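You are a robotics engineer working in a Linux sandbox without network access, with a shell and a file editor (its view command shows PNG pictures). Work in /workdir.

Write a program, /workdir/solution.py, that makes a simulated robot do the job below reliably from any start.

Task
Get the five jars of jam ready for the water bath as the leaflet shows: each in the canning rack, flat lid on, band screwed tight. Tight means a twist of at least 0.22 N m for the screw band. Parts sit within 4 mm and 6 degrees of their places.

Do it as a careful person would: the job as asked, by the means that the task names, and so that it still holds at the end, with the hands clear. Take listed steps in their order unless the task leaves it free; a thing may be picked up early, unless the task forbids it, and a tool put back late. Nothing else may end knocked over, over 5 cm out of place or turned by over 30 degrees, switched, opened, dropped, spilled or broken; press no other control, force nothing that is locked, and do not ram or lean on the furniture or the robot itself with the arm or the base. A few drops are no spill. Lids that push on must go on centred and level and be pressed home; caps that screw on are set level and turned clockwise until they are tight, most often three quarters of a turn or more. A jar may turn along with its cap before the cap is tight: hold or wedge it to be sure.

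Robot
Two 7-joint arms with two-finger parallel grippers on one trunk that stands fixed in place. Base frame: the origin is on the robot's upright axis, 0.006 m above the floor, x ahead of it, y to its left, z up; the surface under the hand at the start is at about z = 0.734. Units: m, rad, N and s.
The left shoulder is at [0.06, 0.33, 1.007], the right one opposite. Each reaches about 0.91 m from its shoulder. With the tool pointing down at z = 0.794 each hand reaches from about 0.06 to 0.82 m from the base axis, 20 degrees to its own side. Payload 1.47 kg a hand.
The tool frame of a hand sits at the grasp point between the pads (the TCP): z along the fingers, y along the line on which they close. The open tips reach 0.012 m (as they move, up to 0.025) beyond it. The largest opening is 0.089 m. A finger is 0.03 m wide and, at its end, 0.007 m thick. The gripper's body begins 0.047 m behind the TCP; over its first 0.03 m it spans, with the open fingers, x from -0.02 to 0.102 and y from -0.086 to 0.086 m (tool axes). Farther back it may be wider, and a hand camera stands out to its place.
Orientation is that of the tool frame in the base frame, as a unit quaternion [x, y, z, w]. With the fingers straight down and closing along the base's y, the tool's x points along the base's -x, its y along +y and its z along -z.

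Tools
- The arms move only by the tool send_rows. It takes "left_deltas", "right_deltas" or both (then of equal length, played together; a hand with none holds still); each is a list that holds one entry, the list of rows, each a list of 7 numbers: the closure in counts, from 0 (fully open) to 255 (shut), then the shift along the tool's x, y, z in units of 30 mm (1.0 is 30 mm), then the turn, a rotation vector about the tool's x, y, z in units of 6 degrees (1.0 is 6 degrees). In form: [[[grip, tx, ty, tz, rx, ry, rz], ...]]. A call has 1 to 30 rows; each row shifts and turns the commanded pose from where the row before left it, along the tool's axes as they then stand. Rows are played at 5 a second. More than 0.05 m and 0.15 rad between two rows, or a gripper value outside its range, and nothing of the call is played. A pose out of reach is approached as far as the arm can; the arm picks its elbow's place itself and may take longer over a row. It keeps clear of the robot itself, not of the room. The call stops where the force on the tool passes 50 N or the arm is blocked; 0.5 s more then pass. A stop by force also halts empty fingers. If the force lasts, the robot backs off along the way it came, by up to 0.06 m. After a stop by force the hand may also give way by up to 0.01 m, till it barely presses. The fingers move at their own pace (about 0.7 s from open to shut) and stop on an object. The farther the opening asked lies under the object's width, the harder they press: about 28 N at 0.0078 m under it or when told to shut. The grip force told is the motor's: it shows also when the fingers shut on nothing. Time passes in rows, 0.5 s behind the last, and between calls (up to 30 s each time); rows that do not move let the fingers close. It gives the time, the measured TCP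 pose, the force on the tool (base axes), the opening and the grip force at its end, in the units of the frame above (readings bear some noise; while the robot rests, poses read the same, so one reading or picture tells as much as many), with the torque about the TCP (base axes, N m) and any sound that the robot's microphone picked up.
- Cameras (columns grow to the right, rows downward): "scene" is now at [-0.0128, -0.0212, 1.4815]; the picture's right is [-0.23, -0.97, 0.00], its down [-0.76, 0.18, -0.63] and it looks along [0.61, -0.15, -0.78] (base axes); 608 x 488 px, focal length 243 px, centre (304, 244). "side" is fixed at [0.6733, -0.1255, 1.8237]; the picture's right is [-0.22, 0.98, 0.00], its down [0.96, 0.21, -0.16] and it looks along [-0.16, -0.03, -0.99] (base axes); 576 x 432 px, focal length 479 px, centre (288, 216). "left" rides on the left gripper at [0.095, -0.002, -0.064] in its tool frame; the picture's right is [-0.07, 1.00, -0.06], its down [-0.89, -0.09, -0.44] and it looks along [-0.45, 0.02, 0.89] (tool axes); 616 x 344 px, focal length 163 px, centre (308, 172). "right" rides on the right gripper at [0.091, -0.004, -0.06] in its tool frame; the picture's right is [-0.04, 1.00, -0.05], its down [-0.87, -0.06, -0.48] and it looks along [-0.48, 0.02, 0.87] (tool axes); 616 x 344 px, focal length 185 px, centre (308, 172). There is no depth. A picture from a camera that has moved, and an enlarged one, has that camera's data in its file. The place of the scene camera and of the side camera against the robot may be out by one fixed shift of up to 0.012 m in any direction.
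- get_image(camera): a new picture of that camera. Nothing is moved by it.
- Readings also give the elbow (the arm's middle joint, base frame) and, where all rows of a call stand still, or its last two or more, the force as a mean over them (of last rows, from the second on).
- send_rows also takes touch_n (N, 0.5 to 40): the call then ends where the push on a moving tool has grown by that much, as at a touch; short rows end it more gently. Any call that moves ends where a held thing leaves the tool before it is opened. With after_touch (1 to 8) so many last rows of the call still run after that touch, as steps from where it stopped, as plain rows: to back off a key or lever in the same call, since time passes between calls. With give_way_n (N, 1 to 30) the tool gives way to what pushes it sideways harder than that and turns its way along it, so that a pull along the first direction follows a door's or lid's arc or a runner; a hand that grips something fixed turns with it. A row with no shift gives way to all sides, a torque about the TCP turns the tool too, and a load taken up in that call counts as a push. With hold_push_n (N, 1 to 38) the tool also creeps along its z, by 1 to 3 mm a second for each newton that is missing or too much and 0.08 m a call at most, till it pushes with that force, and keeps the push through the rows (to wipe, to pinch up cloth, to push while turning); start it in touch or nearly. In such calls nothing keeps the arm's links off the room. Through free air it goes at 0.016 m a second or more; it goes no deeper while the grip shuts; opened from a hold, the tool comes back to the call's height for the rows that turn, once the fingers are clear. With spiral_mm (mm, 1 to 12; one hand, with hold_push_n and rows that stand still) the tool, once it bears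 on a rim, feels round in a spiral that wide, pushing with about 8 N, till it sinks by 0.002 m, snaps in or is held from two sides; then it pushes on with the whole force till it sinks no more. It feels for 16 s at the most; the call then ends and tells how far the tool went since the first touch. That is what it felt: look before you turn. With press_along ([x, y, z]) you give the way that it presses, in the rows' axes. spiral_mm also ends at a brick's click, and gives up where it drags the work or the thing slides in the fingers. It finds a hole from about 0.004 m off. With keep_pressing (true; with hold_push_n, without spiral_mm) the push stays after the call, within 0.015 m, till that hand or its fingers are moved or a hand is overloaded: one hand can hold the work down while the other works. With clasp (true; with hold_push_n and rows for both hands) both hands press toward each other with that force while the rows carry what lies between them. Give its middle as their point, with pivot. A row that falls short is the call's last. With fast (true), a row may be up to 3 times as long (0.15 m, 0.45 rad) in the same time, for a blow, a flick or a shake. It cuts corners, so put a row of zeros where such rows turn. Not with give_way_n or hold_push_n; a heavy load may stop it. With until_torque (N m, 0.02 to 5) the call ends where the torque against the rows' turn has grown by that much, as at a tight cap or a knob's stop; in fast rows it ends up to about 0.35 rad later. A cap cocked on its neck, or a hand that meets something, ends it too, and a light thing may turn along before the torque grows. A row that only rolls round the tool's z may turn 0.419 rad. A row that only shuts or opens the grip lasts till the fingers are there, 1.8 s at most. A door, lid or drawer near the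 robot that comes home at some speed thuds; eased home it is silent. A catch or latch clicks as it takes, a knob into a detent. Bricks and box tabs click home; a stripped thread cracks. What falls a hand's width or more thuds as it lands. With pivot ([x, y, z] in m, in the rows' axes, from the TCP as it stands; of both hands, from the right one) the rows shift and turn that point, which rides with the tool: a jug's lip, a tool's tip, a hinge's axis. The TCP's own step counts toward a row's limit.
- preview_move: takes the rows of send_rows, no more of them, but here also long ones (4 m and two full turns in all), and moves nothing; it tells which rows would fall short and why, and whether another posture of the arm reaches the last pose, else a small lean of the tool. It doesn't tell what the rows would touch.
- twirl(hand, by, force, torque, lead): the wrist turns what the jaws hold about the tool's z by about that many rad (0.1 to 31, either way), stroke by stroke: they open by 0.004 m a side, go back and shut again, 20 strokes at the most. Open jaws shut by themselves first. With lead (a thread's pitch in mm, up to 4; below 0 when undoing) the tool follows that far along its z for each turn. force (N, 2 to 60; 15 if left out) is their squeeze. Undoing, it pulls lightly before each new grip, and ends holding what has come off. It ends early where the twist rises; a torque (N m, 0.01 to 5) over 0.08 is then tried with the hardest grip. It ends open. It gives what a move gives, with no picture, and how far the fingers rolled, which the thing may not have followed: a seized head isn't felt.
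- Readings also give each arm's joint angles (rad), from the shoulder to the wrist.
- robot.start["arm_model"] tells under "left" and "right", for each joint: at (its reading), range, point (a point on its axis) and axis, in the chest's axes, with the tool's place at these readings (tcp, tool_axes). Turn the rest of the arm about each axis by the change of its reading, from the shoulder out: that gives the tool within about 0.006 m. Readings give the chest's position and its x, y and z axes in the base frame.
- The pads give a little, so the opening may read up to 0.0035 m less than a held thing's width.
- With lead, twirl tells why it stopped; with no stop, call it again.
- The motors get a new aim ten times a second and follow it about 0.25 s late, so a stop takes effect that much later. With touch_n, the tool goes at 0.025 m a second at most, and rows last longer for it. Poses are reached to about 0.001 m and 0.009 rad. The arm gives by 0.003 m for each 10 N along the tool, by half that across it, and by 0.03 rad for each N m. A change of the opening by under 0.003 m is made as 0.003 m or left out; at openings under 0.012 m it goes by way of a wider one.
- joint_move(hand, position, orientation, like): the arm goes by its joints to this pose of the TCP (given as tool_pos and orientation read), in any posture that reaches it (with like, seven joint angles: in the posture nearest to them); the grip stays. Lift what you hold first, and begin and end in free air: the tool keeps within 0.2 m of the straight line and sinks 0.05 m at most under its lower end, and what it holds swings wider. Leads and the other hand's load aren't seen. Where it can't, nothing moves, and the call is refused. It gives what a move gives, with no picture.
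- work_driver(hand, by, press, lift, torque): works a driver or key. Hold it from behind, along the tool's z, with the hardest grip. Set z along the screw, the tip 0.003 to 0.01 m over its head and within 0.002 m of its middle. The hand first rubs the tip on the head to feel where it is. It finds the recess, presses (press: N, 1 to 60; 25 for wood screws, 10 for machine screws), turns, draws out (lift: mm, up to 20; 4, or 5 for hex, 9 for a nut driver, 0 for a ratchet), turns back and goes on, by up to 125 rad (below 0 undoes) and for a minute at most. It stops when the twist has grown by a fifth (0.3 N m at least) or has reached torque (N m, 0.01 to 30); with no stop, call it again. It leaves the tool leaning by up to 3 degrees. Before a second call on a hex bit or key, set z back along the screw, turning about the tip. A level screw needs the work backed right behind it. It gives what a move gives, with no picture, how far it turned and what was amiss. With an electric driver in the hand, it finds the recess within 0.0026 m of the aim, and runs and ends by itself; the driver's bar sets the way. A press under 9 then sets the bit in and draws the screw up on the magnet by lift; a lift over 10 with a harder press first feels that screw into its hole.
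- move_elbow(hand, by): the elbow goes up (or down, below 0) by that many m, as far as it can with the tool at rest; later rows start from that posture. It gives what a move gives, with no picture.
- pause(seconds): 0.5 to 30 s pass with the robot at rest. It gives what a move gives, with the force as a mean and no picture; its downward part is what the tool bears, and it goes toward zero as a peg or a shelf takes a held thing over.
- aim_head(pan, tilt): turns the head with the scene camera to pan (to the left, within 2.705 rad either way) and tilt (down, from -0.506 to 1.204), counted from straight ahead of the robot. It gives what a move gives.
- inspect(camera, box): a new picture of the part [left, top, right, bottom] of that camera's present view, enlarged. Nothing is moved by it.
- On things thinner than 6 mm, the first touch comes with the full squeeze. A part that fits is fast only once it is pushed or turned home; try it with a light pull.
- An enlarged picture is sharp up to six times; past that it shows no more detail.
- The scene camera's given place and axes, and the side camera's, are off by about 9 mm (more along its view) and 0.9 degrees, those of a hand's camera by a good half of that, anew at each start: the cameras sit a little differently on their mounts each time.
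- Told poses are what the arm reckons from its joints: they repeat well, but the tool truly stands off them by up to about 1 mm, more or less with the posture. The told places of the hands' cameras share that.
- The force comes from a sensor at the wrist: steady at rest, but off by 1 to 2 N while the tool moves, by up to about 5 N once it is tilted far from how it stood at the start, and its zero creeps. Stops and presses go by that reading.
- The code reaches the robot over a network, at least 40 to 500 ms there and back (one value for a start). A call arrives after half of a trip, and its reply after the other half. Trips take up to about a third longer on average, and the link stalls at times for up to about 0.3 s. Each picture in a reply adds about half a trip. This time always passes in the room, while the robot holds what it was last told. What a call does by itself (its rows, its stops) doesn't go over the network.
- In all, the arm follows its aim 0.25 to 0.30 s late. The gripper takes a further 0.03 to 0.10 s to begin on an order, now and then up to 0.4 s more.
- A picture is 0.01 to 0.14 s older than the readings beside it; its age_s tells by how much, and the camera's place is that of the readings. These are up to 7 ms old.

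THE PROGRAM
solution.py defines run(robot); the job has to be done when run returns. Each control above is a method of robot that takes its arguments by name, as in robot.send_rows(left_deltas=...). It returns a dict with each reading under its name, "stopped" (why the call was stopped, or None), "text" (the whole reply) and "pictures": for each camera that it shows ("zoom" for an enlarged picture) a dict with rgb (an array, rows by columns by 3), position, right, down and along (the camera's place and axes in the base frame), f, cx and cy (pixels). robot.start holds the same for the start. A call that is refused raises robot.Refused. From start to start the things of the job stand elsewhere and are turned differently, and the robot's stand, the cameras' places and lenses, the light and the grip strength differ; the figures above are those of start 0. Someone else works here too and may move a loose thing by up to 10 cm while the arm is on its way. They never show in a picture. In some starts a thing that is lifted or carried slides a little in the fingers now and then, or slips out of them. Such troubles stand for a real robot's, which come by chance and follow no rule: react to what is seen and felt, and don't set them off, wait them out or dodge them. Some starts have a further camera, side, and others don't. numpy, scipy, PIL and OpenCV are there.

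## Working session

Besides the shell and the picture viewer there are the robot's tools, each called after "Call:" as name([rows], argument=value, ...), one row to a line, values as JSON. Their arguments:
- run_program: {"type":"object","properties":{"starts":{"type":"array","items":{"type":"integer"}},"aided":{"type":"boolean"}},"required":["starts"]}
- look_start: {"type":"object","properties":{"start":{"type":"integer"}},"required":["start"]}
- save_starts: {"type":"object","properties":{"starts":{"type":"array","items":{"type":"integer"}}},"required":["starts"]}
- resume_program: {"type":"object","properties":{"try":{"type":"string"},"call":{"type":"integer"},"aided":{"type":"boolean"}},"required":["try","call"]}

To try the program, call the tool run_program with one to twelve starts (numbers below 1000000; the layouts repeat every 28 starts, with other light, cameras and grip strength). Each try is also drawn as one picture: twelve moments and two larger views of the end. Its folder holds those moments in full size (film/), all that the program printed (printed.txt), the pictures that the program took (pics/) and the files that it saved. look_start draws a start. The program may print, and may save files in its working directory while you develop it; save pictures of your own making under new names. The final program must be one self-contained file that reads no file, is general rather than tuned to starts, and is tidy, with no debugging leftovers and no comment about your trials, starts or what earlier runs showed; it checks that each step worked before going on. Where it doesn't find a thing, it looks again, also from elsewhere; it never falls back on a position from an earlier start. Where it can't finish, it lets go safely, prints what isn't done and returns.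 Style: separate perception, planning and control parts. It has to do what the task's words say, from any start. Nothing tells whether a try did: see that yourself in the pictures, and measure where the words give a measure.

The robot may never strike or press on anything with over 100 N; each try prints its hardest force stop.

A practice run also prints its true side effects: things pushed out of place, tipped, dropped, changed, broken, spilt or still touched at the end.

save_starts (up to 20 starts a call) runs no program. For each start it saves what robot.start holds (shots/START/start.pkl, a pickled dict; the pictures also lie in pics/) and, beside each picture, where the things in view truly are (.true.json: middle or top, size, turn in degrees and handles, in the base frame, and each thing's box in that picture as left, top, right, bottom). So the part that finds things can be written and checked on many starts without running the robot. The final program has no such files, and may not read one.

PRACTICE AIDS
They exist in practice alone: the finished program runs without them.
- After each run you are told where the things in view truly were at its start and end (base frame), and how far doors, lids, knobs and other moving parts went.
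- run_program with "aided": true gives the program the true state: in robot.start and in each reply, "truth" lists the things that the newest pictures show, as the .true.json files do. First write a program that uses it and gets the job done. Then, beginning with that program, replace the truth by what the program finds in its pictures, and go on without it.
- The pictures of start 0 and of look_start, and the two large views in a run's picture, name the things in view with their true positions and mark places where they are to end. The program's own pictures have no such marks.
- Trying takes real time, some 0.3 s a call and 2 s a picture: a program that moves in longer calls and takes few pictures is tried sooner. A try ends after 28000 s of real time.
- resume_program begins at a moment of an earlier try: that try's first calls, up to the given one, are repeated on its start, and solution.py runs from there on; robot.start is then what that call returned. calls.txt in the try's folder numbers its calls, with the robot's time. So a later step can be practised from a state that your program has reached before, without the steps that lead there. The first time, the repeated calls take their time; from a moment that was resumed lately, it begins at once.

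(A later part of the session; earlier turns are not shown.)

```bash
cd /workdir && cat src/0_common.py src/3_model.py
```

```text
"""Get five jars of jam ready for the water bath.

The steps follow the leaflet: every jar into a ring of the rack, a flat lid on
every jar, then a band screwed tight on every jar. For the final twist one hand
holds the lid down, so that the jar cannot turn along, while the other turns.

Parts of the file: geometry, perception, planning, control, the job.
"""
from dataclasses import dataclass, replace
from itertools import chain, product

import cv2
import numpy as np
from scipy import ndimage
from scipy.optimize import least_squares, linear_sum_assignment
from scipy.spatial import cKDTree
from scipy.spatial.transform import Rotation

# =============================================================================
# Geometry
# =============================================================================

HANDS = ("left", "right")
SIDE = {"left": 1.0, "right": -1.0}
OTHER = {"left": "right", "right": "left"}
X, Y, UP = np.eye(3)
COUNT = 5

# Shapes of the kit in m. All share one scale factor, measured on the rack.
PLATE_RADIUS = 0.1095
PLATE_THICKNESS = 0.007
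HOLE_RADII = 0.0231 + 0.01385 * np.arange(6)
HOLES_PER_CIRCLE = 30
HOLE_PHASE = np.radians(-3.0)
RING_CIRCLE = 0.0714
RING_RADIUS = 0.032
RING_HEIGHT = 0.028
KNOB_RADIUS = 0.011
KNOB_HEIGHT = 0.045
BOARD_THICKNESS = 0.008
PEG_HEIGHT = 0.0115
LEAFLET_LEAN = 0.5
LEAFLET_SIZE = (0.42, 0.31)
RADIUS = {"jar": 0.0273, "lid": 0.0247, "band": 0.0278}
HEIGHT = {"jar": 0.0645, "lid": 0.0039, "band": 0.0147}
JAR_PROFILE = [(0.025, 0.0), (0.0273, 0.014), (0.0273, 0.04)]
LID_RECESS = 0.0015

TRUNK_RADIUS = 0.19
PAD_HALF_WIDTH = 0.016
TURN_STEP = 0.14
CARRY_HEIGHT = 0.17
HOVER = 0.03
PRESS_OPENING = 0.018
TWIST_STROKE = 0.3


class Mishap(Exception):
    """A step didn't work out as planned."""


class NoWay(Mishap):
    """A hand can't get to where it was to go."""


def unit(vector):
    return np.asarray(vector, float) / max(np.linalg.norm(vector), 1e-12)


def wrap(angle):
    return (angle + np.pi) % (2 * np.pi) - np.pi


def azimuth(vector):
    return np.arctan2(vector[1], vector[0])


def heading(angle):
    """Level unit vectors for one or more azimuths."""
    return np.stack([np.cos(angle), np.sin(angle), np.zeros_like(angle)], -1)


def turn(vectors):
    """Rotation matrices for one or more rotation vectors."""
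    vectors = np.asarray(vectors, float)
    if vectors.ndim == 1:
        return cv2.Rodrigues(vectors)[0]
    return Rotation.from_rotvec(vectors.reshape(-1, 3)).as_matrix().reshape(*vectors.shape, 3)


def rotvec(matrices):
    return Rotation.from_matrix(matrices.reshape(-1, 3, 3)).as_rotvec().reshape(matrices.shape[:-1])


def about(axis, angles):
    return turn(np.multiply.outer(angles, axis))


def tilt_to(axis):
    """The shortest rotation that takes the vertical to the axis."""
    normal = np.array([-axis[1], axis[0], 0.0])
    angle = np.arctan2(np.linalg.norm(normal), axis[2])
    return turn(unit(normal if normal.any() else X) * angle)


def level_distance(a, b):
    return float(np.hypot(a[0] - b[0], a[1] - b[1]))


@dataclass
class Pose:
    """A frame, or an array of frames: the origin p, and the axes as the columns of R."""
    p: np.ndarray
    R: np.ndarray

    def __post_init__(self):
        shape = np.broadcast_shapes(np.shape(self.p), self.R.shape[:-1])
        self.p, self.R = np.broadcast_to(self.p, shape), np.broadcast_to(self.R, shape + (3,))

    def __getitem__(self, index):
        return Pose(self.p[index], self.R[index])

    def __len__(self):
        return len(self.p)

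    def __matmul__(self, other):
        return Pose(self.p + (self.R @ other.p[..., None])[..., 0], self.R @ other.R)

    @classmethod
    def join(cls, poses):
        return cls(np.vstack([pose.p for pose in poses]), np.vstack([pose.R.reshape(-1, 3, 3) for pose in poses]))

    def inverse(self):
        back = self.R.swapaxes(-1, -2)
        return Pose(-(back @ self.p[..., None])[..., 0], back)

    def apply(self, points):
        origin = self.p if self.p.ndim == 1 or np.ndim(points) == 1 else self.p[..., None, :]
        return np.asarray(points) @ self.R.swapaxes(-1, -2) + origin

    def shifted(self, shift):
        return Pose(self.p + shift, self.R)

    def swung(self, centre, angles):
        """This frame turned about the vertical through the centre."""
        return Pose(centre, about(UP, angles)) @ self.shifted(-centre)


@dataclass(eq=False)
class Part:
    """A jar, lid or band: the middle of its top and its axis (foot to top)."""
    kind: str
    top: np.ndarray
    axis: np.ndarray
    scale: float
    score: float = 0.0
    failures: int = 0

    @property
    def radius(self):
        return RADIUS[self.kind] * self.scale

    @property
    def height(self):
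        return HEIGHT[self.kind] * self.scale

    @property
    def middle(self):
        return self.top - self.axis * self.height / 2

    @property
    def tilt(self):
        return float(np.arccos(np.clip(self.axis[2], -1.0, 1.0)))

    @property
    def frame(self):
        return Pose(self.top, tilt_to(self.axis))

    def moved(self, pose):
        return replace(self, top=pose.apply(self.top), axis=pose.R @ self.axis)


@dataclass
class Rack:
    """The rack: the middle of its plate's top and the azimuth of ring 0."""
    centre: np.ndarray
    yaw: float
    scale: float

    @property
    def table(self):
        return self.centre[2] - PLATE_THICKNESS * self.scale

    def covers(self, place):
        return level_distance(place, self.centre) < PLATE_RADIUS * self.scale

    def seat(self, ring):
        """The point of the plate under the middle of a ring."""
        return self.centre + RING_CIRCLE * self.scale * heading(self.yaw + 2 * np.pi * ring / COUNT)

    def holes(self):
        steps = np.arange(HOLES_PER_CIRCLE) + 0.5 * np.arange(len(HOLE_RADII))[:, None]
        ways = heading(self.yaw + HOLE_PHASE + 2 * np.pi * steps / HOLES_PER_CIRCLE)
        return self.centre + self.scale * (HOLE_RADII[:, None, None] * ways).reshape(-1, 3)



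# =============================================================================
# Planning: what the arms reach and what is in their way
# =============================================================================

class Kinematics:
    """One arm's geometry. Joint angles come as rows of seven, one row for each pose."""

    def __init__(self, model, chest):
        self.zero = np.array(model["at"])
        self.low, self.high = np.array(model["range"]).T
        self.points = chest.apply(model["point"])
        self.axes = np.array([chest.R @ unit(axis) for axis in model["axis"]])
        self.tool = chest @ Pose(np.array(model["tcp"]), turn(rotvec(np.array(model["tool_axes"]).T)))
        self.shoulder = self.points[0]
        self.roll_sign = np.sign(self.axes[6] @ self.tool.R[:, 2])
        self.length = np.linalg.norm(np.diff(self.points[[0, 3, 4]], axis=0), axis=1).sum()

    def forward(self, angles):
        """The tool's poses, and a point on and the direction of each joint's axis."""
        link, points, axes = Pose(np.zeros((len(angles), 3)), np.eye(3)), [], []
        for point, axis, change in zip(self.points, self.axes, (angles - self.zero).T):
            points.append(link.apply(point))
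            axes.append(link.R @ axis)
            R = about(axis, change)
            link = link @ Pose(point - R @ point, R)
        return link @ self.tool, np.stack(points, 1), np.stack(axes, 1)

    def elbow_up(self, goals, wrist=0.0):
        """Rough postures for the goals, with the forearm rolled by the given angle."""
        angles = np.tile([0.0, 0.25, 0.0, 1.7, wrist, 1.2, 0.0], (len(goals), 1))
        angles[:, 0] = self.axes[0, 2] * azimuth((goals.p - 0.25 * goals.R[:, :, 2] - self.shoulder).T)
        return angles

    def solve(self, goals, near=None):
        """Postures for the goals, and their costs: infinite where out of reach."""
        angles = self.elbow_up(goals) if near is None else near
        for _ in range(14):
            tool, points, axes = self.forward(angles)
            rest = tool.R.swapaxes(1, 2) @ goals.R
            roll = np.arctan2(rest[:, 1, 0] - rest[:, 0, 1], rest[:, 0, 0] + rest[:, 1, 1])
            miss = np.c_[goals.p - tool.p, 0.2 * rotvec(goals.R @ (tool.R @ about(UP, roll)).swapaxes(1, 2))]
            rates = np.concatenate([np.cross(axes, tool.p[:, None] - points), 0.2 * axes], 2)
            change = rates @ np.linalg.solve(rates.swapaxes(1, 2) @ rates + 1e-4 * np.eye(6), miss[..., None])
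            angles = angles + change[..., 0] / np.maximum(1.0, np.abs(change).max(1) / 0.4)
            angles[:, 6] = wrap(angles[:, 6] + self.roll_sign * roll)
        span = np.linalg.norm(points[:, 4] - self.shoulder, axis=1)
        leeway = np.minimum(angles - self.low, self.high - angles)
        cost = (penalty(self.length - span, 0.015, 0.06) + penalty(span, 0.17, 0.28)
                + penalty(leeway[:, :6].min(1), 0.1, 0.4) + penalty(leeway[:, 6], 0.3, 0.8)
                + penalty(np.hypot(*points[:, 3, :2].T) - TRUNK_RADIUS, 0.0, 0.04))
        return angles, np.where(np.linalg.norm(miss, axis=1) < 0.001, cost, np.inf)


def penalty(margin, least, enough):
    """0 for an ample margin, rising to 1 at the least one, infinite below it."""
    return np.where(margin < least, np.inf, np.clip((enough - margin) / (enough - least), 0, 1) ** 2)


def tip_length(opening):
    """How far the fingertips reach beyond the tool point."""
    return np.interp(opening, [0.0, 0.042, 0.054, 0.072, 0.089], [0.025, 0.0233, 0.0215, 0.018, 0.012])


def box_distance(points, low, high):
    outside = np.maximum(low - points, points - high)
    return np.linalg.norm(np.maximum(outside, 0), axis=-1) + np.minimum(outside.max(-1), 0)


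class Shape:
    """A hand as boxes in its tool frame, with the fingers anywhere between two openings."""

    def __init__(self, camera, narrow, wide):
        tip, inner, outer = tip_length(narrow), narrow / 2, wide / 2
        finger = np.array([[[-PAD_HALF_WIDTH, inner, tip - 0.04], [PAD_HALF_WIDTH, outer + 0.0075, tip]],
                           [[-0.009, inner, tip - 0.045], [0.009, outer + 0.0135, tip - 0.009]],
                           [[-0.018, inner, tip - 0.062], [0.018, outer + 0.026, tip - 0.04]],
                           [[-0.012, inner, tip - 0.095], [0.012, outer + 0.046, tip - 0.06]]])
        body = np.array([[[-0.028, -0.053, -0.09], [0.028, 0.053, -0.047]],
                         [[-0.038, -0.053, -0.16], [0.038, 0.053, -0.09]],
                         [[-0.057, -0.028, -0.122], [-0.028, 0.028, -0.083]],
                         [[-0.043, -0.058, -0.3], [0.043, 0.058, -0.16]],
                         [[0.03, -0.008, -0.135], [camera[0], 0.008, camera[2] - 0.02]],
                         camera + np.array([[-0.015, -0.015, -0.04], [0.025, 0.015, 0.002]])])
        body += np.array([-0.004, 0.004])[:, None]
        self.boxes = np.vstack([finger, np.sort(finger * [1, -1, 1], axis=1), body])
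        spacings = [0.007, 0.007, 0.02, 0.02] * 2 + [0.025] * len(body)
        self.points = np.vstack([self.skin(*box, spacing) for box, spacing in zip(self.boxes, spacings)])

    @staticmethod
    def skin(low, high, spacing):
        sides = [np.linspace(a, b, int(np.ceil((b - a) / spacing)) + 1) for a, b in zip(low, high)]
        points = np.stack(np.meshgrid(*sides), -1).reshape(-1, 3)
        return points[((points == low) | (points == high)).sum(1) >= 2]

    def distance(self, points):
        return min(box_distance(points, *box).min() for box in self.boxes)


class Obstacles:
    """The things on the table as upright cylinders, with the leaflet and the ground."""

    def __init__(self, rack, parts, leaflet, ground):
        self.rack, self.leaflet, self.ground = rack, leaflet, ground
        tops = [(rack.centre, PLATE_RADIUS), (rack.centre + UP * KNOB_HEIGHT * rack.scale, KNOB_RADIUS)]
        tops += [(rack.seat(ring) + UP * RING_HEIGHT * rack.scale, RING_RADIUS) for ring in range(COUNT)]
        for part in parts:
            steps = JAR_PROFILE if part.kind == "jar" else [(RADIUS[part.kind], 0.0)]
            highest = part.top + UP * part.radius * np.sin(part.tilt)
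            tops += [(highest - part.axis * depth * rack.scale, radius) for radius, depth in steps]
        self.cylinders = [(top, radius * rack.scale) for top, radius in tops]

    def to_leaflet(self, points):
        if self.leaflet is None:
            return np.full(np.shape(points)[:-1], np.inf)
        width, length = LEAFLET_SIZE
        return box_distance(self.leaflet.inverse().apply(points), [0.0, -width / 2, -0.1], [0.3, width / 2, length])

    def clearance(self, points):
        """For each row of points, the least distance from anything but the ground."""
        least = np.minimum(self.to_leaflet(points).min(1) - 0.01, 0.03)
        for top, radius in self.cylinders:
            rows, columns = np.nonzero(points[..., 2] < top[2] + 0.03)
            offsets = points[rows, columns] - top
            np.minimum.at(least, rows, np.maximum(np.hypot(offsets[:, 0], offsets[:, 1]) - radius, offsets[:, 2]))
        return least

    def cost(self, poses, shape):
        """How tight the poses are for the hand; far to the sides there may be walls."""
        points = poses.apply(shape.points)
        aside = np.maximum(np.abs(points[..., 1] - self.rack.centre[1]).max(1) - 0.5, 0)
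        over_ground = (points[..., 2] - self.ground.height(points)).min(1)
        return 2 * penalty(self.clearance(points), 0.0005, 0.012) + 3 * penalty(over_ground, -0.0015, 0.002) + 15 * aside


# =============================================================================
# Planning: holds, strokes and paths
# =============================================================================

YAWS = np.radians(np.arange(0, 360, 10))
LEANS = np.radians([0, 8, 16, 24, 32, -8, -16])
# For what lies far out or flat on the ground, the pads take hold with their lowest corners.
CORNER_LEANS = np.radians([20, 36, 46, 56])
# How far the fingertips go under a part's top, the preferred depth first.
DEPTHS = {"jar": (0.031,), "lid": (0.0045, 0.0028), "band": (0.012, 0.009, 0.006)}
LEAST_DEPTH = {"jar": 0.0235, "lid": 0.0025, "band": 0.004}
# How much wider than a part the jaws open, on the table and in the rack.
WIDE, SNUG = 0.018, 0.009


def pointing(lean):
    """The tool's axes, fingers down and camera ahead, with the wrist leaning back."""
    return about(Y, -lean) @ np.diag([1.0, -1.0, -1.0])


def hold_at(part, lean, depth, edge=0.0):
    """The tool in the part's frame when that point of the fingertips' edge is so far under the top."""
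    R = pointing(lean)
    return Pose(-UP * depth - R @ [edge, 0.0, tip_length(2 * part.radius)], R)


def holds_of(part):
    """The ways to hold a part, with what each costs."""
    for lean in LEANS:
        for depth in DEPTHS[part.kind]:
            if part.kind != "lid":
                depth -= PAD_HALF_WIDTH * abs(np.sin(lean)) / part.scale
            if depth >= LEAST_DEPTH[part.kind]:
                yield hold_at(part, lean, depth * part.scale), abs(lean) + 200 * (DEPTHS[part.kind][0] - depth)
    for lean, depth in product(CORNER_LEANS, DEPTHS[part.kind][:2]):
        yield hold_at(part, lean, depth * part.scale, -PAD_HALF_WIDTH), 5 + lean + 200 * (DEPTHS[part.kind][0] - depth)


def around(part, hold, yaws=YAWS):
    """The tool's poses for a hold, all round the part's axis."""
    return Pose(part.top, tilt_to(part.axis) @ about(UP, yaws)) @ hold


def aligned(pose, held, place):
    """The tool pose nearest to this one that has the held part upright at its place."""
    R = tilt_to(pose.R @ held.axis).T @ pose.R
    return Pose(place.top - R @ held.top, R)


def between(start, goal, step):
    """Evenly spaced poses up to the goal."""
    rest = rotvec(start.R.T @ goal.R)
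    count = max(np.linalg.norm(goal.p - start.p) / step, np.linalg.norm(rest) / TURN_STEP, 1)
    shares = np.linspace(0, 1, int(np.ceil(count)) + 1)[1:]
    return Pose(start.p + np.outer(shares, goal.p - start.p), start.R @ about(rest, shares))


@dataclass
class Twist:
    """Where the turning hand holds a band while the other one presses on the lid."""
    hand: str
    grip: Pose
    ready: Pose
    approach: Pose
    press: Pose
    posture: np.ndarray

    def shifted(self, shift):
        poses = (self.grip, self.ready, self.approach, self.press)
        return Twist(self.hand, *(pose.shifted(shift) for pose in poses), self.posture)


class Planner:
    def __init__(self, kinematics, cameras):
        self.kinematics, self.cameras = kinematics, cameras

    def shape(self, hand, part, spare):
        return Shape(self.cameras[hand], 2 * part.radius, 2 * part.radius + spare)

    def rate(self, hand, poses, shape, obstacles):
        """The cost of working at each pose, coming from above, and the wrist's roll there."""
        height = obstacles.rack.table + CARRY_HEIGHT
        angles, cost = self.kinematics[hand].solve(poses.shifted(np.outer(height - poses.p[:, 2], UP)))
        fit = np.isfinite(cost)
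        if fit.any():
            cost[fit] += obstacles.cost(poses[fit], shape)
        return cost, angles[:, 6]

    def hold_costs(self, hand, part, spare, obstacles):
        """For each way to hold the part, the cost of the best pose that holds it so."""
        if level_distance(part.top, self.kinematics[hand].shoulder) > 0.92:
            return np.array([np.inf for _ in holds_of(part)])
        shape = self.shape(hand, part, spare)
        poses = Pose.join([around(part, hold, YAWS[::2]) for hold, _ in holds_of(part)])
        return self.rate(hand, poses, shape, obstacles)[0].reshape(-1, len(YAWS[::2])).min(1)

    def transfer(self, parts, places, obstacles_without, busy):
        """Which hand takes which part to which place next, so that all can be served."""
        own = np.array([cost for _, cost in holds_of(parts[0])])
        picks, puts = (np.array([[self.hold_costs(hand, part, spare, obstacles_without(part)) for hand in HANDS]
                                 for part in group]) for group, spare in ((parts, WIDE), (places, SNUG)))
        costs = (picks[:, None] + puts[None] + own).min(3) + [[[3 * part.failures]] for part in parts]
        pairs = list(zip(*linear_sum_assignment(np.minimum(costs.min(2), 50.0))))
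        change = [0.0 if hand == busy else 0.2 for hand in HANDS]
        cost, i, j, h = min((costs[i, j, h] + change[h], i, j, h) for i, j in pairs for h in (0, 1))
        if not np.isfinite(cost):
            raise Mishap(f"no hand can bring a {parts[0].kind} to the rack")
        return HANDS[h], i, j, puts[j, h] + own

    def best_pose(self, hand, part, holds, spare, obstacles, roll):
        """The cheapest pose for any of the holds (with their costs), near the wrist's present roll."""
        poses = Pose.join([around(part, hold) for hold, _ in holds])
        cost, rolls = self.rate(hand, poses, self.shape(hand, part, spare), obstacles)
        cost += np.repeat([extra for _, extra in holds], len(YAWS)) + 0.06 * np.abs(rolls - roll)
        if not np.isfinite(cost.min()):
            raise Mishap(f"the {hand} hand has no room at the {part.kind}")
        return poses[cost.argmin()]

    def stroke(self, hand, band, holds, obstacles):
        """The start and the angle of the longest clockwise turn, for the first hold that turns well."""
        strokes = []
        for rank, hold in enumerate(holds):
            poses = around(band, hold, -YAWS)
            cost, rolls = self.rate(hand, poses, self.shape(hand, band, SNUG), obstacles)
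            free = np.isfinite(cost + np.roll(cost, -1)) & (np.abs(np.roll(rolls, -1) - rolls) < 1.0)
            angles = YAWS[[np.roll(free, -start).argmin() for start in range(len(YAWS))]]
            strokes.append((min(angles.max(), 3.5) - 0.2 * rank, poses[angles.argmax()], angles.max()))
        _, start, angle = max(strokes, key=lambda stroke: stroke[0])
        if angle < 0.15:
            raise Mishap(f"the {hand} hand has no room to turn the band")
        return start, angle

    def twists(self, band, obstacles):
        """The ways to tighten a band with two hands, the best first."""
        options = []
        for hand, lean, slope, skew in product(HANDS, *np.radians([[16, 23, 30], [24, 30, 36], [0, -10, 10]])):
            other = OTHER[hand]
            turner, presser = self.shape(hand, band, SNUG), Shape(self.cameras[other], PRESS_OPENING, PRESS_OPENING)
            hold = hold_at(band, -lean, DEPTHS["band"][0] * band.scale).swung(UP, skew)
            R = pointing(np.pi / 2 - slope)
            touch = Pose(-UP * LID_RECESS * band.scale - R @ [-PAD_HALF_WIDTH, 0, tip_length(PRESS_OPENING)], R)
            gap = min(turner.distance((hold.swung(UP, swing).inverse() @ touch).apply(presser.points))
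                      for swing in (-TWIST_STROKE / 2, TWIST_STROKE / 2))
            if gap < 0:
                continue
            grips = around(band, hold, YAWS + TWIST_STROKE / 2)
            ways_in = [around(band, touch.shifted(-back * X + up * UP))
                       for back, up in ((0.10, 0.08), (0.04, 0.02), (0.0, 0.0))]
            cost = (obstacles.cost(ways_in[-1], presser) + penalty(gap, 0.0, 0.006)
                    + penalty(-SIDE[other] * np.sin(YAWS), 0.3, 0.9) + lean + 3 * slope + 2 * abs(skew))
            for poses in (grips, grips.swung(band.top, -TWIST_STROKE)):
                cost += self.kinematics[hand].solve(poses.shifted(HOVER * UP))[1] + obstacles.cost(poses, turner)
            for poses in ways_in[::-2]:
                angles, strain = self.kinematics[other].solve(poses, self.kinematics[other].elbow_up(poses, 0.9))
                cost += strain + penalty(angles[:, 5], 0.4, 0.9)
            options += [(cost[k], Twist(hand, grips[k], *(poses[k] for poses in ways_in), angles[k]))
                        for k in np.flatnonzero(np.isfinite(cost))]
        return [twist for _, twist in sorted(options, key=lambda option: option[0])]

    def detour(self, hand, start, goal, obstacles):
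        """The postures, if any, that an arm must pass between two postures in free air to keep clear of things."""
        kinematics, skin = self.kinematics[hand], Shape(self.cameras[hand], 0.05, 0.08).points

        def is_clear(postures, margin):
            poses = kinematics.forward(np.vstack([np.linspace(a, b, 15) for a, b in zip(postures, postures[1:])]))[0]
            room = obstacles.to_leaflet(poses.apply(skin)).min(1) if obstacles else np.ones(2)
            heights = poses.p[:, 2]
            return heights.min() > heights[[0, -1]].min() - 0.008 and room.min() > min(*room[[0, -1]], margin) - 0.003

        for margin in (0.03, 0.015):
            if is_clear([start, goal], margin):
                return []
            for back, up, shares in product(np.arange(5) * 0.04, (0.02, 0.05, 0.09), ([0.5], [0.1], [0.9], [0.1, 0.9])):
                near = start + np.outer(shares, goal - start)
                detour, cost = kinematics.solve(kinematics.forward(near)[0].shifted(up * UP - back * X), near)
                if np.isfinite(cost).all() and is_clear([start, *detour, goal], margin):
                    return detour
        raise NoWay(f"there is no clear way for the {hand} hand")

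    def lookouts(self, hand, point, obstacles, attitudes):
        """Poses in reach from which the hand's camera sees the point, turned and tilted as asked."""
        kinematics, shape = self.kinematics[hand], Shape(self.cameras[hand], 0.05, 0.089)
        outward = about(UP, azimuth(point - kinematics.shoulder))
        for yaw, back, aside in attitudes:
            R = outward @ turn([aside, -back, 0.0]) @ about(UP, yaw) @ pointing(0.0)
            place = point - 0.12 * R[:, 2] - 0.03 * R[:, 0]
            place[2] = obstacles.rack.table + CARRY_HEIGHT
            poses = Pose(place - np.outer(np.arange(0, 0.16, 0.01), outward[:, 0]), R)
            good = (kinematics.solve(poses)[1] < 1.5) & (obstacles.clearance(poses.apply(shape.points)) > 0.025)
            if good.any():
                yield poses[good.argmax()]

    def side_lookouts(self, hand, pose, obstacles):
        """The pose rolled so that the hand's camera looks from another side, if there is room for that."""
        (angles,), _ = self.kinematics[hand].solve(pose[None])
        for change in np.array([-0.9, 0.9, -0.5, 0.5]) * np.copysign(1.0, angles[6]):
            rolled = Pose(pose.p, pose.R @ about(UP, change * self.kinematics[hand].roll_sign))
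            room = obstacles.clearance(rolled[None].apply(Shape(self.cameras[hand], 0.05, 0.089).points))
            if abs(angles[6] + change) < 2.7 and room[0] > 0.02:
                return [rolled]
        return []

    def park(self, hand):
        """High and to its own side, out of the head camera's way."""
        return Pose(np.array([0.33, 0.38 * SIDE[hand], 1.12]), about(UP, -0.5 * SIDE[hand]) @ pointing(0.0))
```

```bash
cd /workdir && cat src/4_control.py dev/harness.py dev/x_dither.py mk.sh ln.sh
```

```text
# =============================================================================
# Control
# =============================================================================

GRIP_OPENINGS = [0.0, 0.0104, 0.0187, 0.0367, 0.054, 0.072, 0.0889]
SHUT = 255
GRIP_COUNTS = [SHUT, 225, 200, 150, 100, 50, 0]
ROW_SHIFT, ROW_TURN = 0.03, np.radians(6)
ARM_GIVE, WRIST_GIVE = 0.0003, 0.05


class Arm:
    """One arm with its hand: its latest readings and the moves made of rows."""

    def __init__(self, robot, hand, kinematics, readings):
        self.robot, self.hand, self.kinematics, self.readings = robot, hand, kinematics, readings
        self.closure = 0

    def read(self, name):
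        return np.array(self.readings[f"{self.hand}_{name}"], float)

    @property
    def pose(self):
        return Pose(self.read("tool_pos"), Rotation.from_quat(self.read("orientation")).as_matrix())

    @property
    def posture(self):
        return self.read("joint angles")

    @property
    def roll(self):
        return self.posture[6]

    @property
    def holding(self):
        return self.closure == SHUT and self.read("opening") > 0.002

    def take_in(self, reply):
        """Note a move's readings; True if it ended at a touch, or as open fingers came away from something."""
        self.readings.update(reply)
        reason = reply["stopped"]
        if reason and "asked" not in reason and (self.closure == SHUT or "left the tool" not in reason):
            raise Mishap(reason)
        if "out of reach" in reply["text"]:
            raise Mishap(f"the {self.hand} hand fell short")
        return bool(reason)

    def go(self, posture, pose=None, splits=2):
        """Go by the joints to a posture, or to the pose next to it; by halves if the whole way is refused."""
        pose = self.kinematics.forward(posture[None])[0][0] if pose is None else pose
        try:
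            self.take_in(self.robot.joint_move(hand=self.hand, position=pose.p.tolist(), like=posture.tolist(),
                                               orientation=Rotation.from_matrix(np.array(pose.R)).as_quat().tolist()))
        except self.robot.Refused as refusal:
            if not splits:
                raise NoWay(f"the {self.hand} hand can't go on: {refusal}") from refusal
            self.go((self.posture + posture) / 2, None, splits - 1)
            self.go(posture, pose, splits - 1)

    def play(self, motions, **options):
        rows = [[self.closure, *map(float, motion)] for motion in motions]
        calls = [{f"{self.hand}_deltas": [rows[first:first + 30]]} for first in range(0, len(rows), 30)]
        return any(self.take_in(self.robot.send_rows(**call, **options)) for call in calls)

    def follow(self, poses, rest=1, **options):
        steps = Pose.join([self.pose, poses[:-1]]).inverse() @ poses
        motions = np.c_[steps.p / ROW_SHIFT, rotvec(steps.R) / ROW_TURN]
        return self.play(np.vstack([motions, np.zeros((rest, 6))]), **options)

    def move(self, goal, step=0.02):
        for _ in range(3):
            if not self.follow(between(self.pose, goal, step)):
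                break

    def feel(self, goal, step=0.005, force=3.0):
        """Go toward the goal until something is touched twice at one place; True if so."""
        touched = np.full(3, np.inf)
        for _ in range(8):
            if not self.follow(between(self.pose, goal, step), rest=0, touch_n=force):
                return False
            if np.linalg.norm(self.pose.p - touched) < 0.002 or np.linalg.norm(self.pose.p - goal.p) < 0.004:
                break
            touched, step = self.pose.p, min(step, 0.002)
        return True

    def approach(self, goal):
        if self.feel(goal, force=4.0):
            raise Mishap(f"the {self.hand} hand met something on its way")

    def settle(self, goal):
        """Take out what a longer move has left of the way to the goal."""
        for _ in range(2):
            rest = self.pose.inverse() @ goal
            if np.linalg.norm(rest.p) > 0.0005 or np.linalg.norm(rotvec(rest.R)) > 0.012:
                self.move(goal)

    def rise(self, height):
        if self.pose.p[2] < height - 0.005:
            self.move(self.pose.shifted(UP * (height - self.pose.p[2])), 0.015)

    def grip(self, opening):
        closure = int(round(np.interp(opening, GRIP_OPENINGS, GRIP_COUNTS)))
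        if closure != self.closure:
            self.closure = closure
            self.play(np.zeros((1, 6)))

    def swing(self, centre, angle, step=TURN_STEP, **options):
        """Turn about the vertical through the centre, clockwise if the angle is above 0."""
        angles = np.linspace(0, -angle, int(np.ceil(abs(angle) / step)) + 1)[1:]
        return self.follow(self.pose.swung(centre, angles), **options)

    def load(self, point):
        """The force on the hand, and its moment about the point."""
        force = self.read("contact_force")
        return np.array([force, self.read("torque") + np.cross(self.pose.p - point, force)])

    def bear_down(self, point, force, unloaded):
        """Build up a straight push on the point with the edges of both fingertips, and keep it."""
        attitude, along = self.pose.R, heading(azimuth(self.pose.R[:, 2]))
        for share in (0.2, 0.4, 0.6, 0.8, 0.95, 1.0, 1.0):
            push, moment = self.load(point) - unloaded
            attitude = turn(along * (moment @ along) * WRIST_GIVE) @ attitude
            goal = Pose(self.pose.p + push * [1, 1, 0] * ARM_GIVE, attitude)
            self.follow(goal[None], rest=3, keep_pressing=True, **self.pressing(share * force, -attitude[:, 0]))

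    def pressing(self, force, way=-UP):
        """The options of a call that keeps pushing that way."""
        return {"hold_push_n": force, "press_along": (self.pose.R.T @ way).tolist()}


class Cameras:
    """Takes pictures and corrects them for the cameras' mounting errors."""

    def __init__(self, robot, arms):
        self.robot, self.arms = robot, arms
        views = {name: View.of(name, robot.start["pictures"][name]) for name in ("scene", *HANDS)}
        self.lenses = {**views, **{hand: replace(views[hand], pose=arms[hand].pose.inverse() @ views[hand].pose)
                                   for hand in HANDS}}
        self.errors = {}

    def view(self, camera, picture):
        return View.of(camera, picture).corrected(self.errors.get(camera, np.zeros(6)))

    def whole(self, camera):
        return self.view(camera, self.robot.get_image(camera=camera)["pictures"][camera])

    def zoom(self, camera, centres, radius):
        """An enlarged view that takes in level discs round the centres."""
        lens = self.lenses[camera]
        if camera in HANDS:
            lens = replace(lens, pose=self.arms[camera].pose @ lens.pose)
        rims = np.reshape(centres, (-1, 1, 3)) + radius * heading(YAWS)
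        pixels = np.clip(lens.project(rims.reshape(-1, 3)), 0, lens.size)
        if np.ptp(pixels, axis=0).min() < 8:
            return self.whole(camera)
        box = [int(value) for value in (*pixels.min(0), *pixels.max(0))]
        return self.view(camera, self.robot.inspect(camera=camera, box=box)["pictures"]["zoom"])

    def aim_head(self, point):
        way = point - self.lenses["scene"].pose.p
        self.robot.aim_head(pan=float(azimuth(way)), tilt=float(min(-np.arcsin(unit(way)[2]), 1.2)))
        self.lenses["scene"] = self.whole("scene")


# ======== development harness (not part of the final program) ========
import os, pickle, sys, time, traceback
np.set_printoptions(precision=1, suppress=True, linewidth=200)
_NAMES = {'canning jar': 'jar', 'screw band': 'band', 'flat lid': 'lid', 'canning rack': 'rack'}
_out = []
def _p(*a):
    _out.append(' '.join(str(x) for x in a))
def _stack():
    return '>'.join(f.name for f in traceback.extract_stack()[:-2] if f.name in vars(Job) or f.name in vars(Arm)).replace('attempt>','').replace('work>','').replace('serve_all>','').replace('serve_next>','').replace('>follow','').replace('>play','')
class _Robot:
    def __init__(s, r):
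        s.r, s.n, s.truth, s.Refused, s.start = r, 0, None, r.Refused, r.start
    def __getattr__(s, name):
        def call(**kw):
            t = time.time()
            try: rep = getattr(s.r, name)(**kw)
            except s.Refused as e:
                _p('   REFUSED #%d' % s.n, _stack(), e, np.round(kw.get('like', 0), 2).tolist()); raise
            s.n += 1
            if rep.get('truth'): s.truth = rep['truth']
            if name not in ('inspect', 'get_image', 'preview_move'):
                h = kw.get('hand') or ('left' if 'left_deltas' in kw else 'right')
                o = {k: v for k, v in kw.items() if 'deltas' not in k and k not in ('press_along', 'pivot', 'keep_pressing', 'like', 'position', 'orientation', 'hand')}
                n = len(kw[h + '_deltas'][0]) if name == 'send_rows' else name
                _p('#%d t%.0f' % (s.n, rep['time']), h[0], _stack(), n, o or '', rep[h + '_tool_pos'], 'F', rep[h + '_contact_force'], 'T', rep[h + '_torque'], 'R', np.degrees(np.arcsin(np.clip(Rotation.from_quat(rep[h + "_orientation"]).as_matrix()[2, :2], -1, 1))), 'o', rep[h + '_opening'], rep[h + '_grip_force'], 'q', np.array(rep[h + '_joint angles']),
                   ('OTHER F %s T %s' % (rep[OTHER[h] + '_contact_force'], rep[OTHER[h] + '_torque'])) if np.linalg.norm(rep[OTHER[h] + '_contact_force']) > 4 else '',
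                   'STOP:' + rep['stopped'].replace('the force on the tool changed by as much as was asked', 'TOUCH')[:160] if rep['stopped'] else '', [(k, v) for k, v in rep.items() if k not in s.start and k not in ('stopped', 'text', 'truth') and 'joints allow' not in k and not k.startswith('stopped') and 'mean' not in k] or '')
            return rep
        return call
_run, _checks = run, []
def run(robot):
    R = _Robot(robot); t0 = time.time()
    def nearest(kind, p):
        ts = [t for t in R.truth or [] if _NAMES.get(t['name']) == kind]
        return min(ts, key=lambda t: np.linalg.norm(t['centre'] - p)) if ts else None
    def traced(fit):
      def traced_fit(views, guess, *a, **k):
        part = fit(views, guess, *a, **k)
        if sys._getframe(1).f_code.co_name not in ('find_parts', 'track_part', 'search_part'):
            t = nearest(part.kind, part.middle)
            vs = [replace(v, rgb=cv2.imencode('.jpg', v.rgb[..., ::-1], [cv2.IMWRITE_JPEG_QUALITY, 97])[1]) for v in (views if isinstance(views, list) else [views])]
            g = guess[0] if isinstance(guess, list) else guess
            _checks.append(dict(n=R.n, at=_stack(), view=vs[0], more=vs[1:], guess=g, guesses=guess, args=a, part=part, truth=R.truth))
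            _p('   #%d fit' % R.n, _stack(), part.kind, (part.top * 1000), 'moved', (part.top - g.top) * 1000, 'tilt %.1f score %.2f' % (np.degrees(part.tilt), part.score), kind_by_colour(views[0] if isinstance(views, list) else views, part),
               '| ERR %s tilt %d yaw %d jar %s' % ((part.middle - t['centre']) * 1000, t['tilt'], t['yaw'], nearest('jar', part.middle) and nearest('jar', part.middle)['yaw']) if t else '')
        return part
      return traced_fit
    for name in ('fit_part', 'track_part', 'search_part'): globals()[name] = traced(globals()[name])
    init, attempt, follow, survey = Job.__init__, Job.attempt, Job.follow_rack, Job.survey
    keys = ('rack', 'leaflet', 'ground', 'loose', 'rings', 'twists')
    def plain(x):
        if isinstance(x, (Rack, Part, Pose, Ground, Grid, View)): return ('@', type(x).__name__, plain(vars(x)))
        if isinstance(x, dict): return {k: plain(v) for k, v in x.items()}
        if isinstance(x, list): return [plain(v) for v in x]
        return x
    def rich(x):
        if isinstance(x, tuple) and len(x) == 3 and isinstance(x[0], str) and x[0] == '@':
            o = object.__new__(globals()[x[1]]); vars(o).update(rich(x[2])); return o
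        if isinstance(x, dict): return {k: rich(v) for k, v in x.items()}
        if isinstance(x, list): return [rich(v) for v in x]
        return x
    points = {}
    RESUME = None
    if RESUMES:
        opts = [(r, int(n), pickle.load(open('/workdir/runs/%s/points.pkl' % r, 'rb'))) for r, n in zip(RESUMES[::2], RESUMES[1::2])]
        *RESUME, saved = min(opts, key=lambda o: abs(o[2][o[1]]['readings']['time'] - robot.start['time']) + 1e3 * sum(np.abs(np.subtract(o[2][o[1]]['readings'][h + '_joint angles'], robot.start[h + '_joint angles'])).sum() for h in HANDS))
        print('resumed', RESUME)
        R.start, R.n = saved['start'], RESUME[1]
    points['start'] = R.start
    def traced_init(s, r):
        init(s, r)
        if RESUME:
            state = rich(saved[RESUME[1]])
            vars(s).update(state['job']); s.cameras.errors = state['errors']; s.arms['left'].readings.update(state['readings'])
            for h in HANDS: s.arms[h].closure = state['closure'][h]
    def traced_attempt(s, step, *a):
        points[R.n] = pickle.loads(pickle.dumps(plain(dict(job={k: getattr(s, k) for k in keys}, errors=s.cameras.errors, closure={h: s.arms[h].closure for h in HANDS}, readings={k: v for k, v in s.arms['left'].readings.items() if k != 'pictures'}))))
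        _p('== POINT', R.n, step.__name__, a, 'real %.0f' % (time.time() - t0))
        def inner(*a):
            try: step(*a)
            except s.troubles as e:
                _p('!! TROUBLE #%d' % R.n, e); raise
        return attempt(s, inner, *a)
    def traced_follow(s, rack):
        t = nearest('rack', rack.centre)
        _p('   #%d rack' % R.n, rack.centre * 1000, 'moved', (rack.centre - s.rack.centre) * 1000, 'dyaw %.1f s %.3f' % (np.degrees(rack.yaw - s.rack.yaw), rack.scale), '| ERR %s %.1f' % (np.r_[(rack.centre - t['centre'])[:2], rack.table - t['foot_top_z'][0]] * 1000, (np.degrees(rack.yaw) - 90 - t['yaw'] + 36) % 72 - 36) if t else '')
        follow(s, rack)
    def traced_survey(s, *a):
        survey(s, *a)
        _p('   survey', [(p.kind, *np.round(p.top[:2], 3).tolist(), round(np.degrees(p.tilt)), round(p.score, 2)) for p in s.loose])
    twist = Job.twist
    def traced_twist(s, arm, band, grip):
        log, grip0, load0 = [], arm.grip, arm.load
        def rel():
            if not R.start.get('truth'): return None
            rep = R.inspect(camera=arm.hand, box=[250, 100, 370, 300]); o = []
            for k in ('band', 'jar'):
                t = nearest(k, band.top); o.append(t['yaw'] if t and level_distance(t['centre'], band.top) < .02 else np.nan)
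            return o[0], (o[1] - o[0]) % 360
        def load(p):
            v = load0(p); log.append((v[1, 2], s.arms[OTHER[arm.hand]].load(p)[1, 2], float(arm.read('grip_force')))); return v
        def grip_(o):
            grip0(o)
            if o and log:
                a = np.array(log); log.clear()
                _p('   STROKE', ' '.join('%.2f' % t for t in a[1:, 0] - a[0, 0]), '| P', ' '.join('%.2f' % t for t in a[:, 1]), '| g', *a[1:, 2], '| band,rel', rel())
        _p('   STROKE start', rel())
        arm.grip, arm.load = grip_, load
        try: return twist(s, arm, band, grip)
        finally: del arm.grip, arm.load
    if twist.__name__ == "twist": Job.twist = traced_twist
    Job.__init__, Job.attempt, Job.follow_rack, Job.survey = traced_init, traced_attempt, traced_follow, traced_survey
    try:
        _run(R)
    except Exception:
        print(traceback.format_exc()[-1500:])
    open('trace.txt', 'w').write('\n'.join(_out) + '\n')
    pickle.dump(points, open('points.pkl', 'wb')); pickle.dump(plain(_checks), open('checks.pkl', 'wb'))
    print('calls', R.n, 'real %.0f' % (time.time() - t0))

COUNT_DO = 2
def _open_rings(self, kind, _o=Job.open_rings):
    return _o(self, kind) if sum(kind in r for r in self.rings) < COUNT_DO else []
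Job.open_rings = _open_rings
def _rel(arm, at):
    rep = arm.robot.inspect(camera=arm.hand, box=[200, 60, 420, 320]); o = []
    for k in ('screw band', 'canning jar'):
        ts = [t for t in rep['truth'] if t['name'] == k and level_distance(t['centre'], at) < 0.03]
        o.append(ts[0]['yaw'] if ts else np.nan)
    return (o[1] - o[0]) % 360
def _dither(grip, top, a0, a1, n, tilt, side):
    k = np.arange(1, n + 1); fade = np.minimum(1, np.minimum(k, n - k) / 2)[:, None]
    ways = heading(k * np.pi / 3) * fade
    return Pose(top + side * ways, turn(tilt * ways)) @ grip.swung(top, -np.linspace(a0, a1, n + 1)[1:]).shifted(-top)
_count = [0]
def _twist(self, arm, band, grip):
    top = band.top; r0 = _rel(arm, top)
    def state(z): return '%d:%.0f' % (100 * (arm.load(top) - z)[1, 2], (_rel(arm, top) - r0 + 180) % 360 - 180)
    def take(pose):
        arm.grip(2 * band.radius + SNUG); arm.settle(pose); z = arm.load(top); arm.grip(0.0); return z
    names = ['tilt', 'side', 'push', 'rev', 'plain', 'pull']
    first = int(abs(top[0]) * 1e5) % 6
    for trial in range(12):
        name, out = names[(first + trial) % 6], []
        if trial:
            z = take(grip.swung(top, -TWIST_STROKE)); arm.swing(top, -TWIST_STROKE, 0.05, rest=0); out.append('R' + state(z))
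            z = take(grip); arm.swing(top, TWIST_STROKE, 0.025, rest=0); out.append('F' + state(z))
        z = take(grip); arm.swing(top, 0.1, 0.025, rest=0); out.append('f' + state(z))
        if name == 'tilt': arm.follow(_dither(grip, top, 0.1, 0.3, 20, 0.02, 0.0), rest=0)
        if name == 'side': arm.follow(_dither(grip, top, 0.1, 0.3, 20, 0.0, 0.0013), rest=0)
        if name == 'plain': arm.follow(_dither(grip, top, 0.1, 0.3, 20, 0.0, 0.0), rest=0)
        if name == 'push': arm.follow(_dither(grip, top, 0.1, 0.3, 20, 0.0, 0.0), rest=0, **arm.pressing(9.0))
        if name == 'pull': arm.follow(_dither(grip, top, 0.1, 0.3, 20, 0.0, 0.0).shifted(0.002 * UP), rest=0)
        if name == 'rev': arm.follow(grip.swung(top, -np.interp(np.arange(1, 21), [0, 3, 9, 12, 20], [0.1, 0.05, 0.18, 0.13, 0.3])), rest=0)
        out.append('V' + state(z))
        _p('   X', trial, name, *out)
    arm.grip(2 * band.radius + SNUG)
    return 0.3
Job.twist = _twist
Job.report = lambda self: None
#!/bin/bash
# mk.sh [final | TRY CALL [TRY CALL ...]]
cd /workdir
if [ "$1" = final ]; then cat src/*.py > solution.py; else
( cat src/*.py; [ -n "$EXTRA" ] && cat $EXTRA; echo "RESUMES='$*'.split()"; cat dev/harness.py ) > solution.py; fi
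python -m py_compile solution.py; wc -l solution.py
#!/bin/bash
# ln.sh RUN from to
awk -v a=$2 -v b=$3 '{ if (match($0,/#[0-9]+/)) n=substr($0,RSTART+1,RLENGTH-1)+0; if (n>=a && n<=b) print }' runs/$1/trace.txt | sed -e "s/{'touch_n': \([0-9.]*\)}/tn\1/; s/; the commanded pose is now the measured one//; s/  */ /g; s/, / /g; s/\[('[a-z]*_still pressing with' [0-9]*)\]//" | cut -c1-${4:-250}
```

```bash
cd /workdir && ./ln.sh 024_start0 535 556 260
```

```text
#535 t885 r tighten>swing 4 [0.5377 -0.1619 0.816] F [3.1 1.4 0.1] T [-0.12 -0.06 0.24] R [-15.9 -0.3] o 0.0548 26.4 q [0.2 0.3 0.1 2.2 0.4 0.5 1.8] OTHER F [-3.4 -0.7 33.9] T [-0.5 0.17 -0.09] [('left_still pressing with' 31.7)]
#537 t890 r tighten 20 [0.5368 -0.1617 0.8161] F [2.8 2.0 -0.5] T [-0.12 -0.22 0.38] R [-16. -0.1] o 0.0548 25.8 q [0.3 0.3 0. 2.3 0.4 0.5 2. ] OTHER F [-3.0 -0.6 34.9] T [-0.54 0.17 -0.16] [('left_still pressing with' 31.7)]
 X 0 rev f28:0 V41:0
#539 t892 r tighten>grip 1 [0.5368 -0.1636 0.8153] F [-0.3 0.5 -0.6] T [-0.06 -0.06 -0.03] R [-16. 0.4] o 0.064 0.1 q [0.3 0.3 0. 2.3 0.4 0.5 2. ] OTHER F [-3.7 -0.1 35.3] T [-0.53 0.15 0.0] [('left_still pressing with' 31.7)]
#540 t893 r tighten>settle>move 2 [0.5352 -0.1621 0.8159] F [-0.1 0.5 -0.3] T [-0.07 -0.04 -0.03] R [-16. -0.4] o 0.064 0.0 q [0.3 0.2 0. 2.3 0.4 0.4 2. ] OTHER F [-3.7 -0.2 35.3] T [-0.53 0.16 0.04] [('left_still pressing with' 31.7)]
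#541 t894 r tighten>settle>move 2 [0.5372 -0.1628 0.8153] F [-0.4 0.6 -0.3] T [-0.09 -0.08 -0.03] R [-16. 0.1] o 0.064 0.1 q [0.3 0.3 0. 2.3 0.4 0.5 2. ] OTHER F [-3.6 -0.2 35.3] T [-0.53 0.17 0.05] [('left_still pressing with' 31.7)]
#542 t896 r tighten>grip 1 [0.5364 -0.1624 0.8155] F [-2.1 0.8 -0.3] T [-0.09 -0.06 0.15] R [-15.9 0.2] o 0.0548 27.7 q [0.3 0.3 0. 2.3 0.4 0.5 2. ] OTHER F [-3.0 -0.7 35.1] T [-0.5 0.16 -0.04] [('left_still pressing with' 31.7)]
#543 t898 r tighten>swing 6 [0.5383 -0.1632 0.8155] F [-1.9 0.9 -0.4] T [-0.09 -0.07 -0.04] R [-15.9 0.4] o 0.0548 28.2 q [0.2 0.3 0.1 2.2 0.4 0.6 1.7] OTHER F [-2.8 -1.0 34.7] T [-0.55 0.2 0.15] [('left_still pressing with' 31.7)]
#545 t899 r tighten>grip 1 [0.5389 -0.1634 0.8149] F [-0.4 0.4 0.0] T [-0.07 -0.07 -0.03] R [-15.9 0.2] o 0.064 0.0 q [0.2 0.3 0.1 2.2 0.4 0.6 1.7] OTHER F [-2.8 -0.9 34.9] T [-0.54 0.18 0.14] [('left_still pressing with' 31.7)]
#546 t900 r tighten>settle>move 2 [0.538 -0.1632 0.8163] F [-0.1 0.7 -0.5] T [-0.1 -0.02 -0.02] R [-15.9 0.2] o 0.064 0.0 q [0.2 0.3 0.1 2.2 0.4 0.6 1.7] OTHER F [-2.7 -0.9 34.9] T [-0.53 0.18 0.12] [('left_still pressing with' 31.7)]
#547 t902 r tighten>settle>move 2 [0.5377 -0.1634 0.8157] F [-0.2 0.7 -0.3] T [-0.09 -0.04 -0.03] R [-16.5 -0.4] o 0.064 0.1 q [0.2 0.3 0.1 2.2 0.4 0.6 1.7] OTHER F [-2.8 -0.8 35.0] T [-0.52 0.17 0.13] [('left_still pressing with' 31.7)]
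#548 t903 r tighten>grip 1 [0.5381 -0.1635 0.816] F [-2.2 1.2 1.8] T [-0.1 0.02 -0.02] R [-16.5 -0.4] o 0.0548 28.0 q [0.2 0.3 0.1 2.2 0.4 0.6 1.7] OTHER F [-2.5 -1.1 34.9] T [-0.51 0.18 0.12] [('left_still pressing with' 31.7)]
#549 t906 r tighten>swing 12 [0.5366 -0.1634 0.8164] F [-1.4 -0.2 3.8] T [-0.13 0.0 -0.04] R [-16.4 -0.3] o 0.0548 27.6 q [0.3 0.3 0. 2.3 0.5 0.5 1.9] STOP:stopped in row 11 (left hand): the force on the tool passed its limit at 98 N (the readings are from aft
#550 t908 r tighten>grip 1 [0.5364 -0.1633 0.8163] F [0.1 0.8 -0.1] T [-0.12 0.0 -0.03] R [-16.4 -0.3] o 0.064 0.1 q [0.3 0.3 0. 2.3 0.5 0.5 1.9] [('stops so far' '1 the hardest at 98 N')]
#551 t910 l tighten>move 6 [0.5465 -0.1418 0.8483] F [-0.9 0.5 0.3] T [0.03 -0.07 0.13] R [66.4 0. ] o 0.0184 0.0 q [ 0.3 0.9 0.2 1.4 1.2 1.1 -2.2] [('stops so far' '1 the hardest at 98 N')]
#552 t911 l tighten>move 3 [0.558 -0.1046 0.8505] F [-1.0 0.8 0.6] T [0.05 -0.09 0.15] R [65.8 0.1] o 0.0181 0.1 q [ 0.3 0.8 0.2 1.5 1.2 1.2 -2.2] [('stops so far' '1 the hardest at 98 N')]
#553 t913 l tighten>move 6 [0.5786 -0.0485 0.9098] F [-1.1 0.4 0.5] T [0.06 -0.1 0.15] R [65.8 0. ] o 0.0184 0.0 q [ 0.2 0.7 0.2 1.5 1.1 1.3 -2.1] [('stops so far' '1 the hardest at 98 N')]
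#554 t916 l tighten>park>travel>go joint_move [0.3299 0.3796 1.1201] F [-0.6 0.7 0.1] T [-0.08 -0.09 -0.02] R [ 0.1 -0.1] o 0.0184 0.1 q [-0.2 -0.7 -0. 2.2 -0. 1.6 -0.7] [('stops so far' '1 the hardest at 98 N')]
#555 t917 r tighten>rise>move 3 [0.5374 -0.1635 0.8442] F [-0.3 0.8 -0.5] T [-0.1 -0.06 -0.04] R [-16.4 -0.3] o 0.064 0.1 q [0.3 0.2 0. 2.2 0.4 0.5 1.9] [('stops so far' '1 the hardest at 98 N')]
#556 t919 r tighten>move 5 [0.5114 -0.171 0.9036] F [-0.2 0.7 -0.6] T [-0.1 -0.04 -0.03] R [-15.9 -0.3] o 0.064 0.0 q [0.2 0. 0. 2.2 0.4 0.8 1.8] [('stops so far' '1 the hardest at 98 N')]
!! TROUBLE #556 stopped in row 11 (left hand): the force on the tool passed its limit at 98 N (the readings are from after the stop)
```

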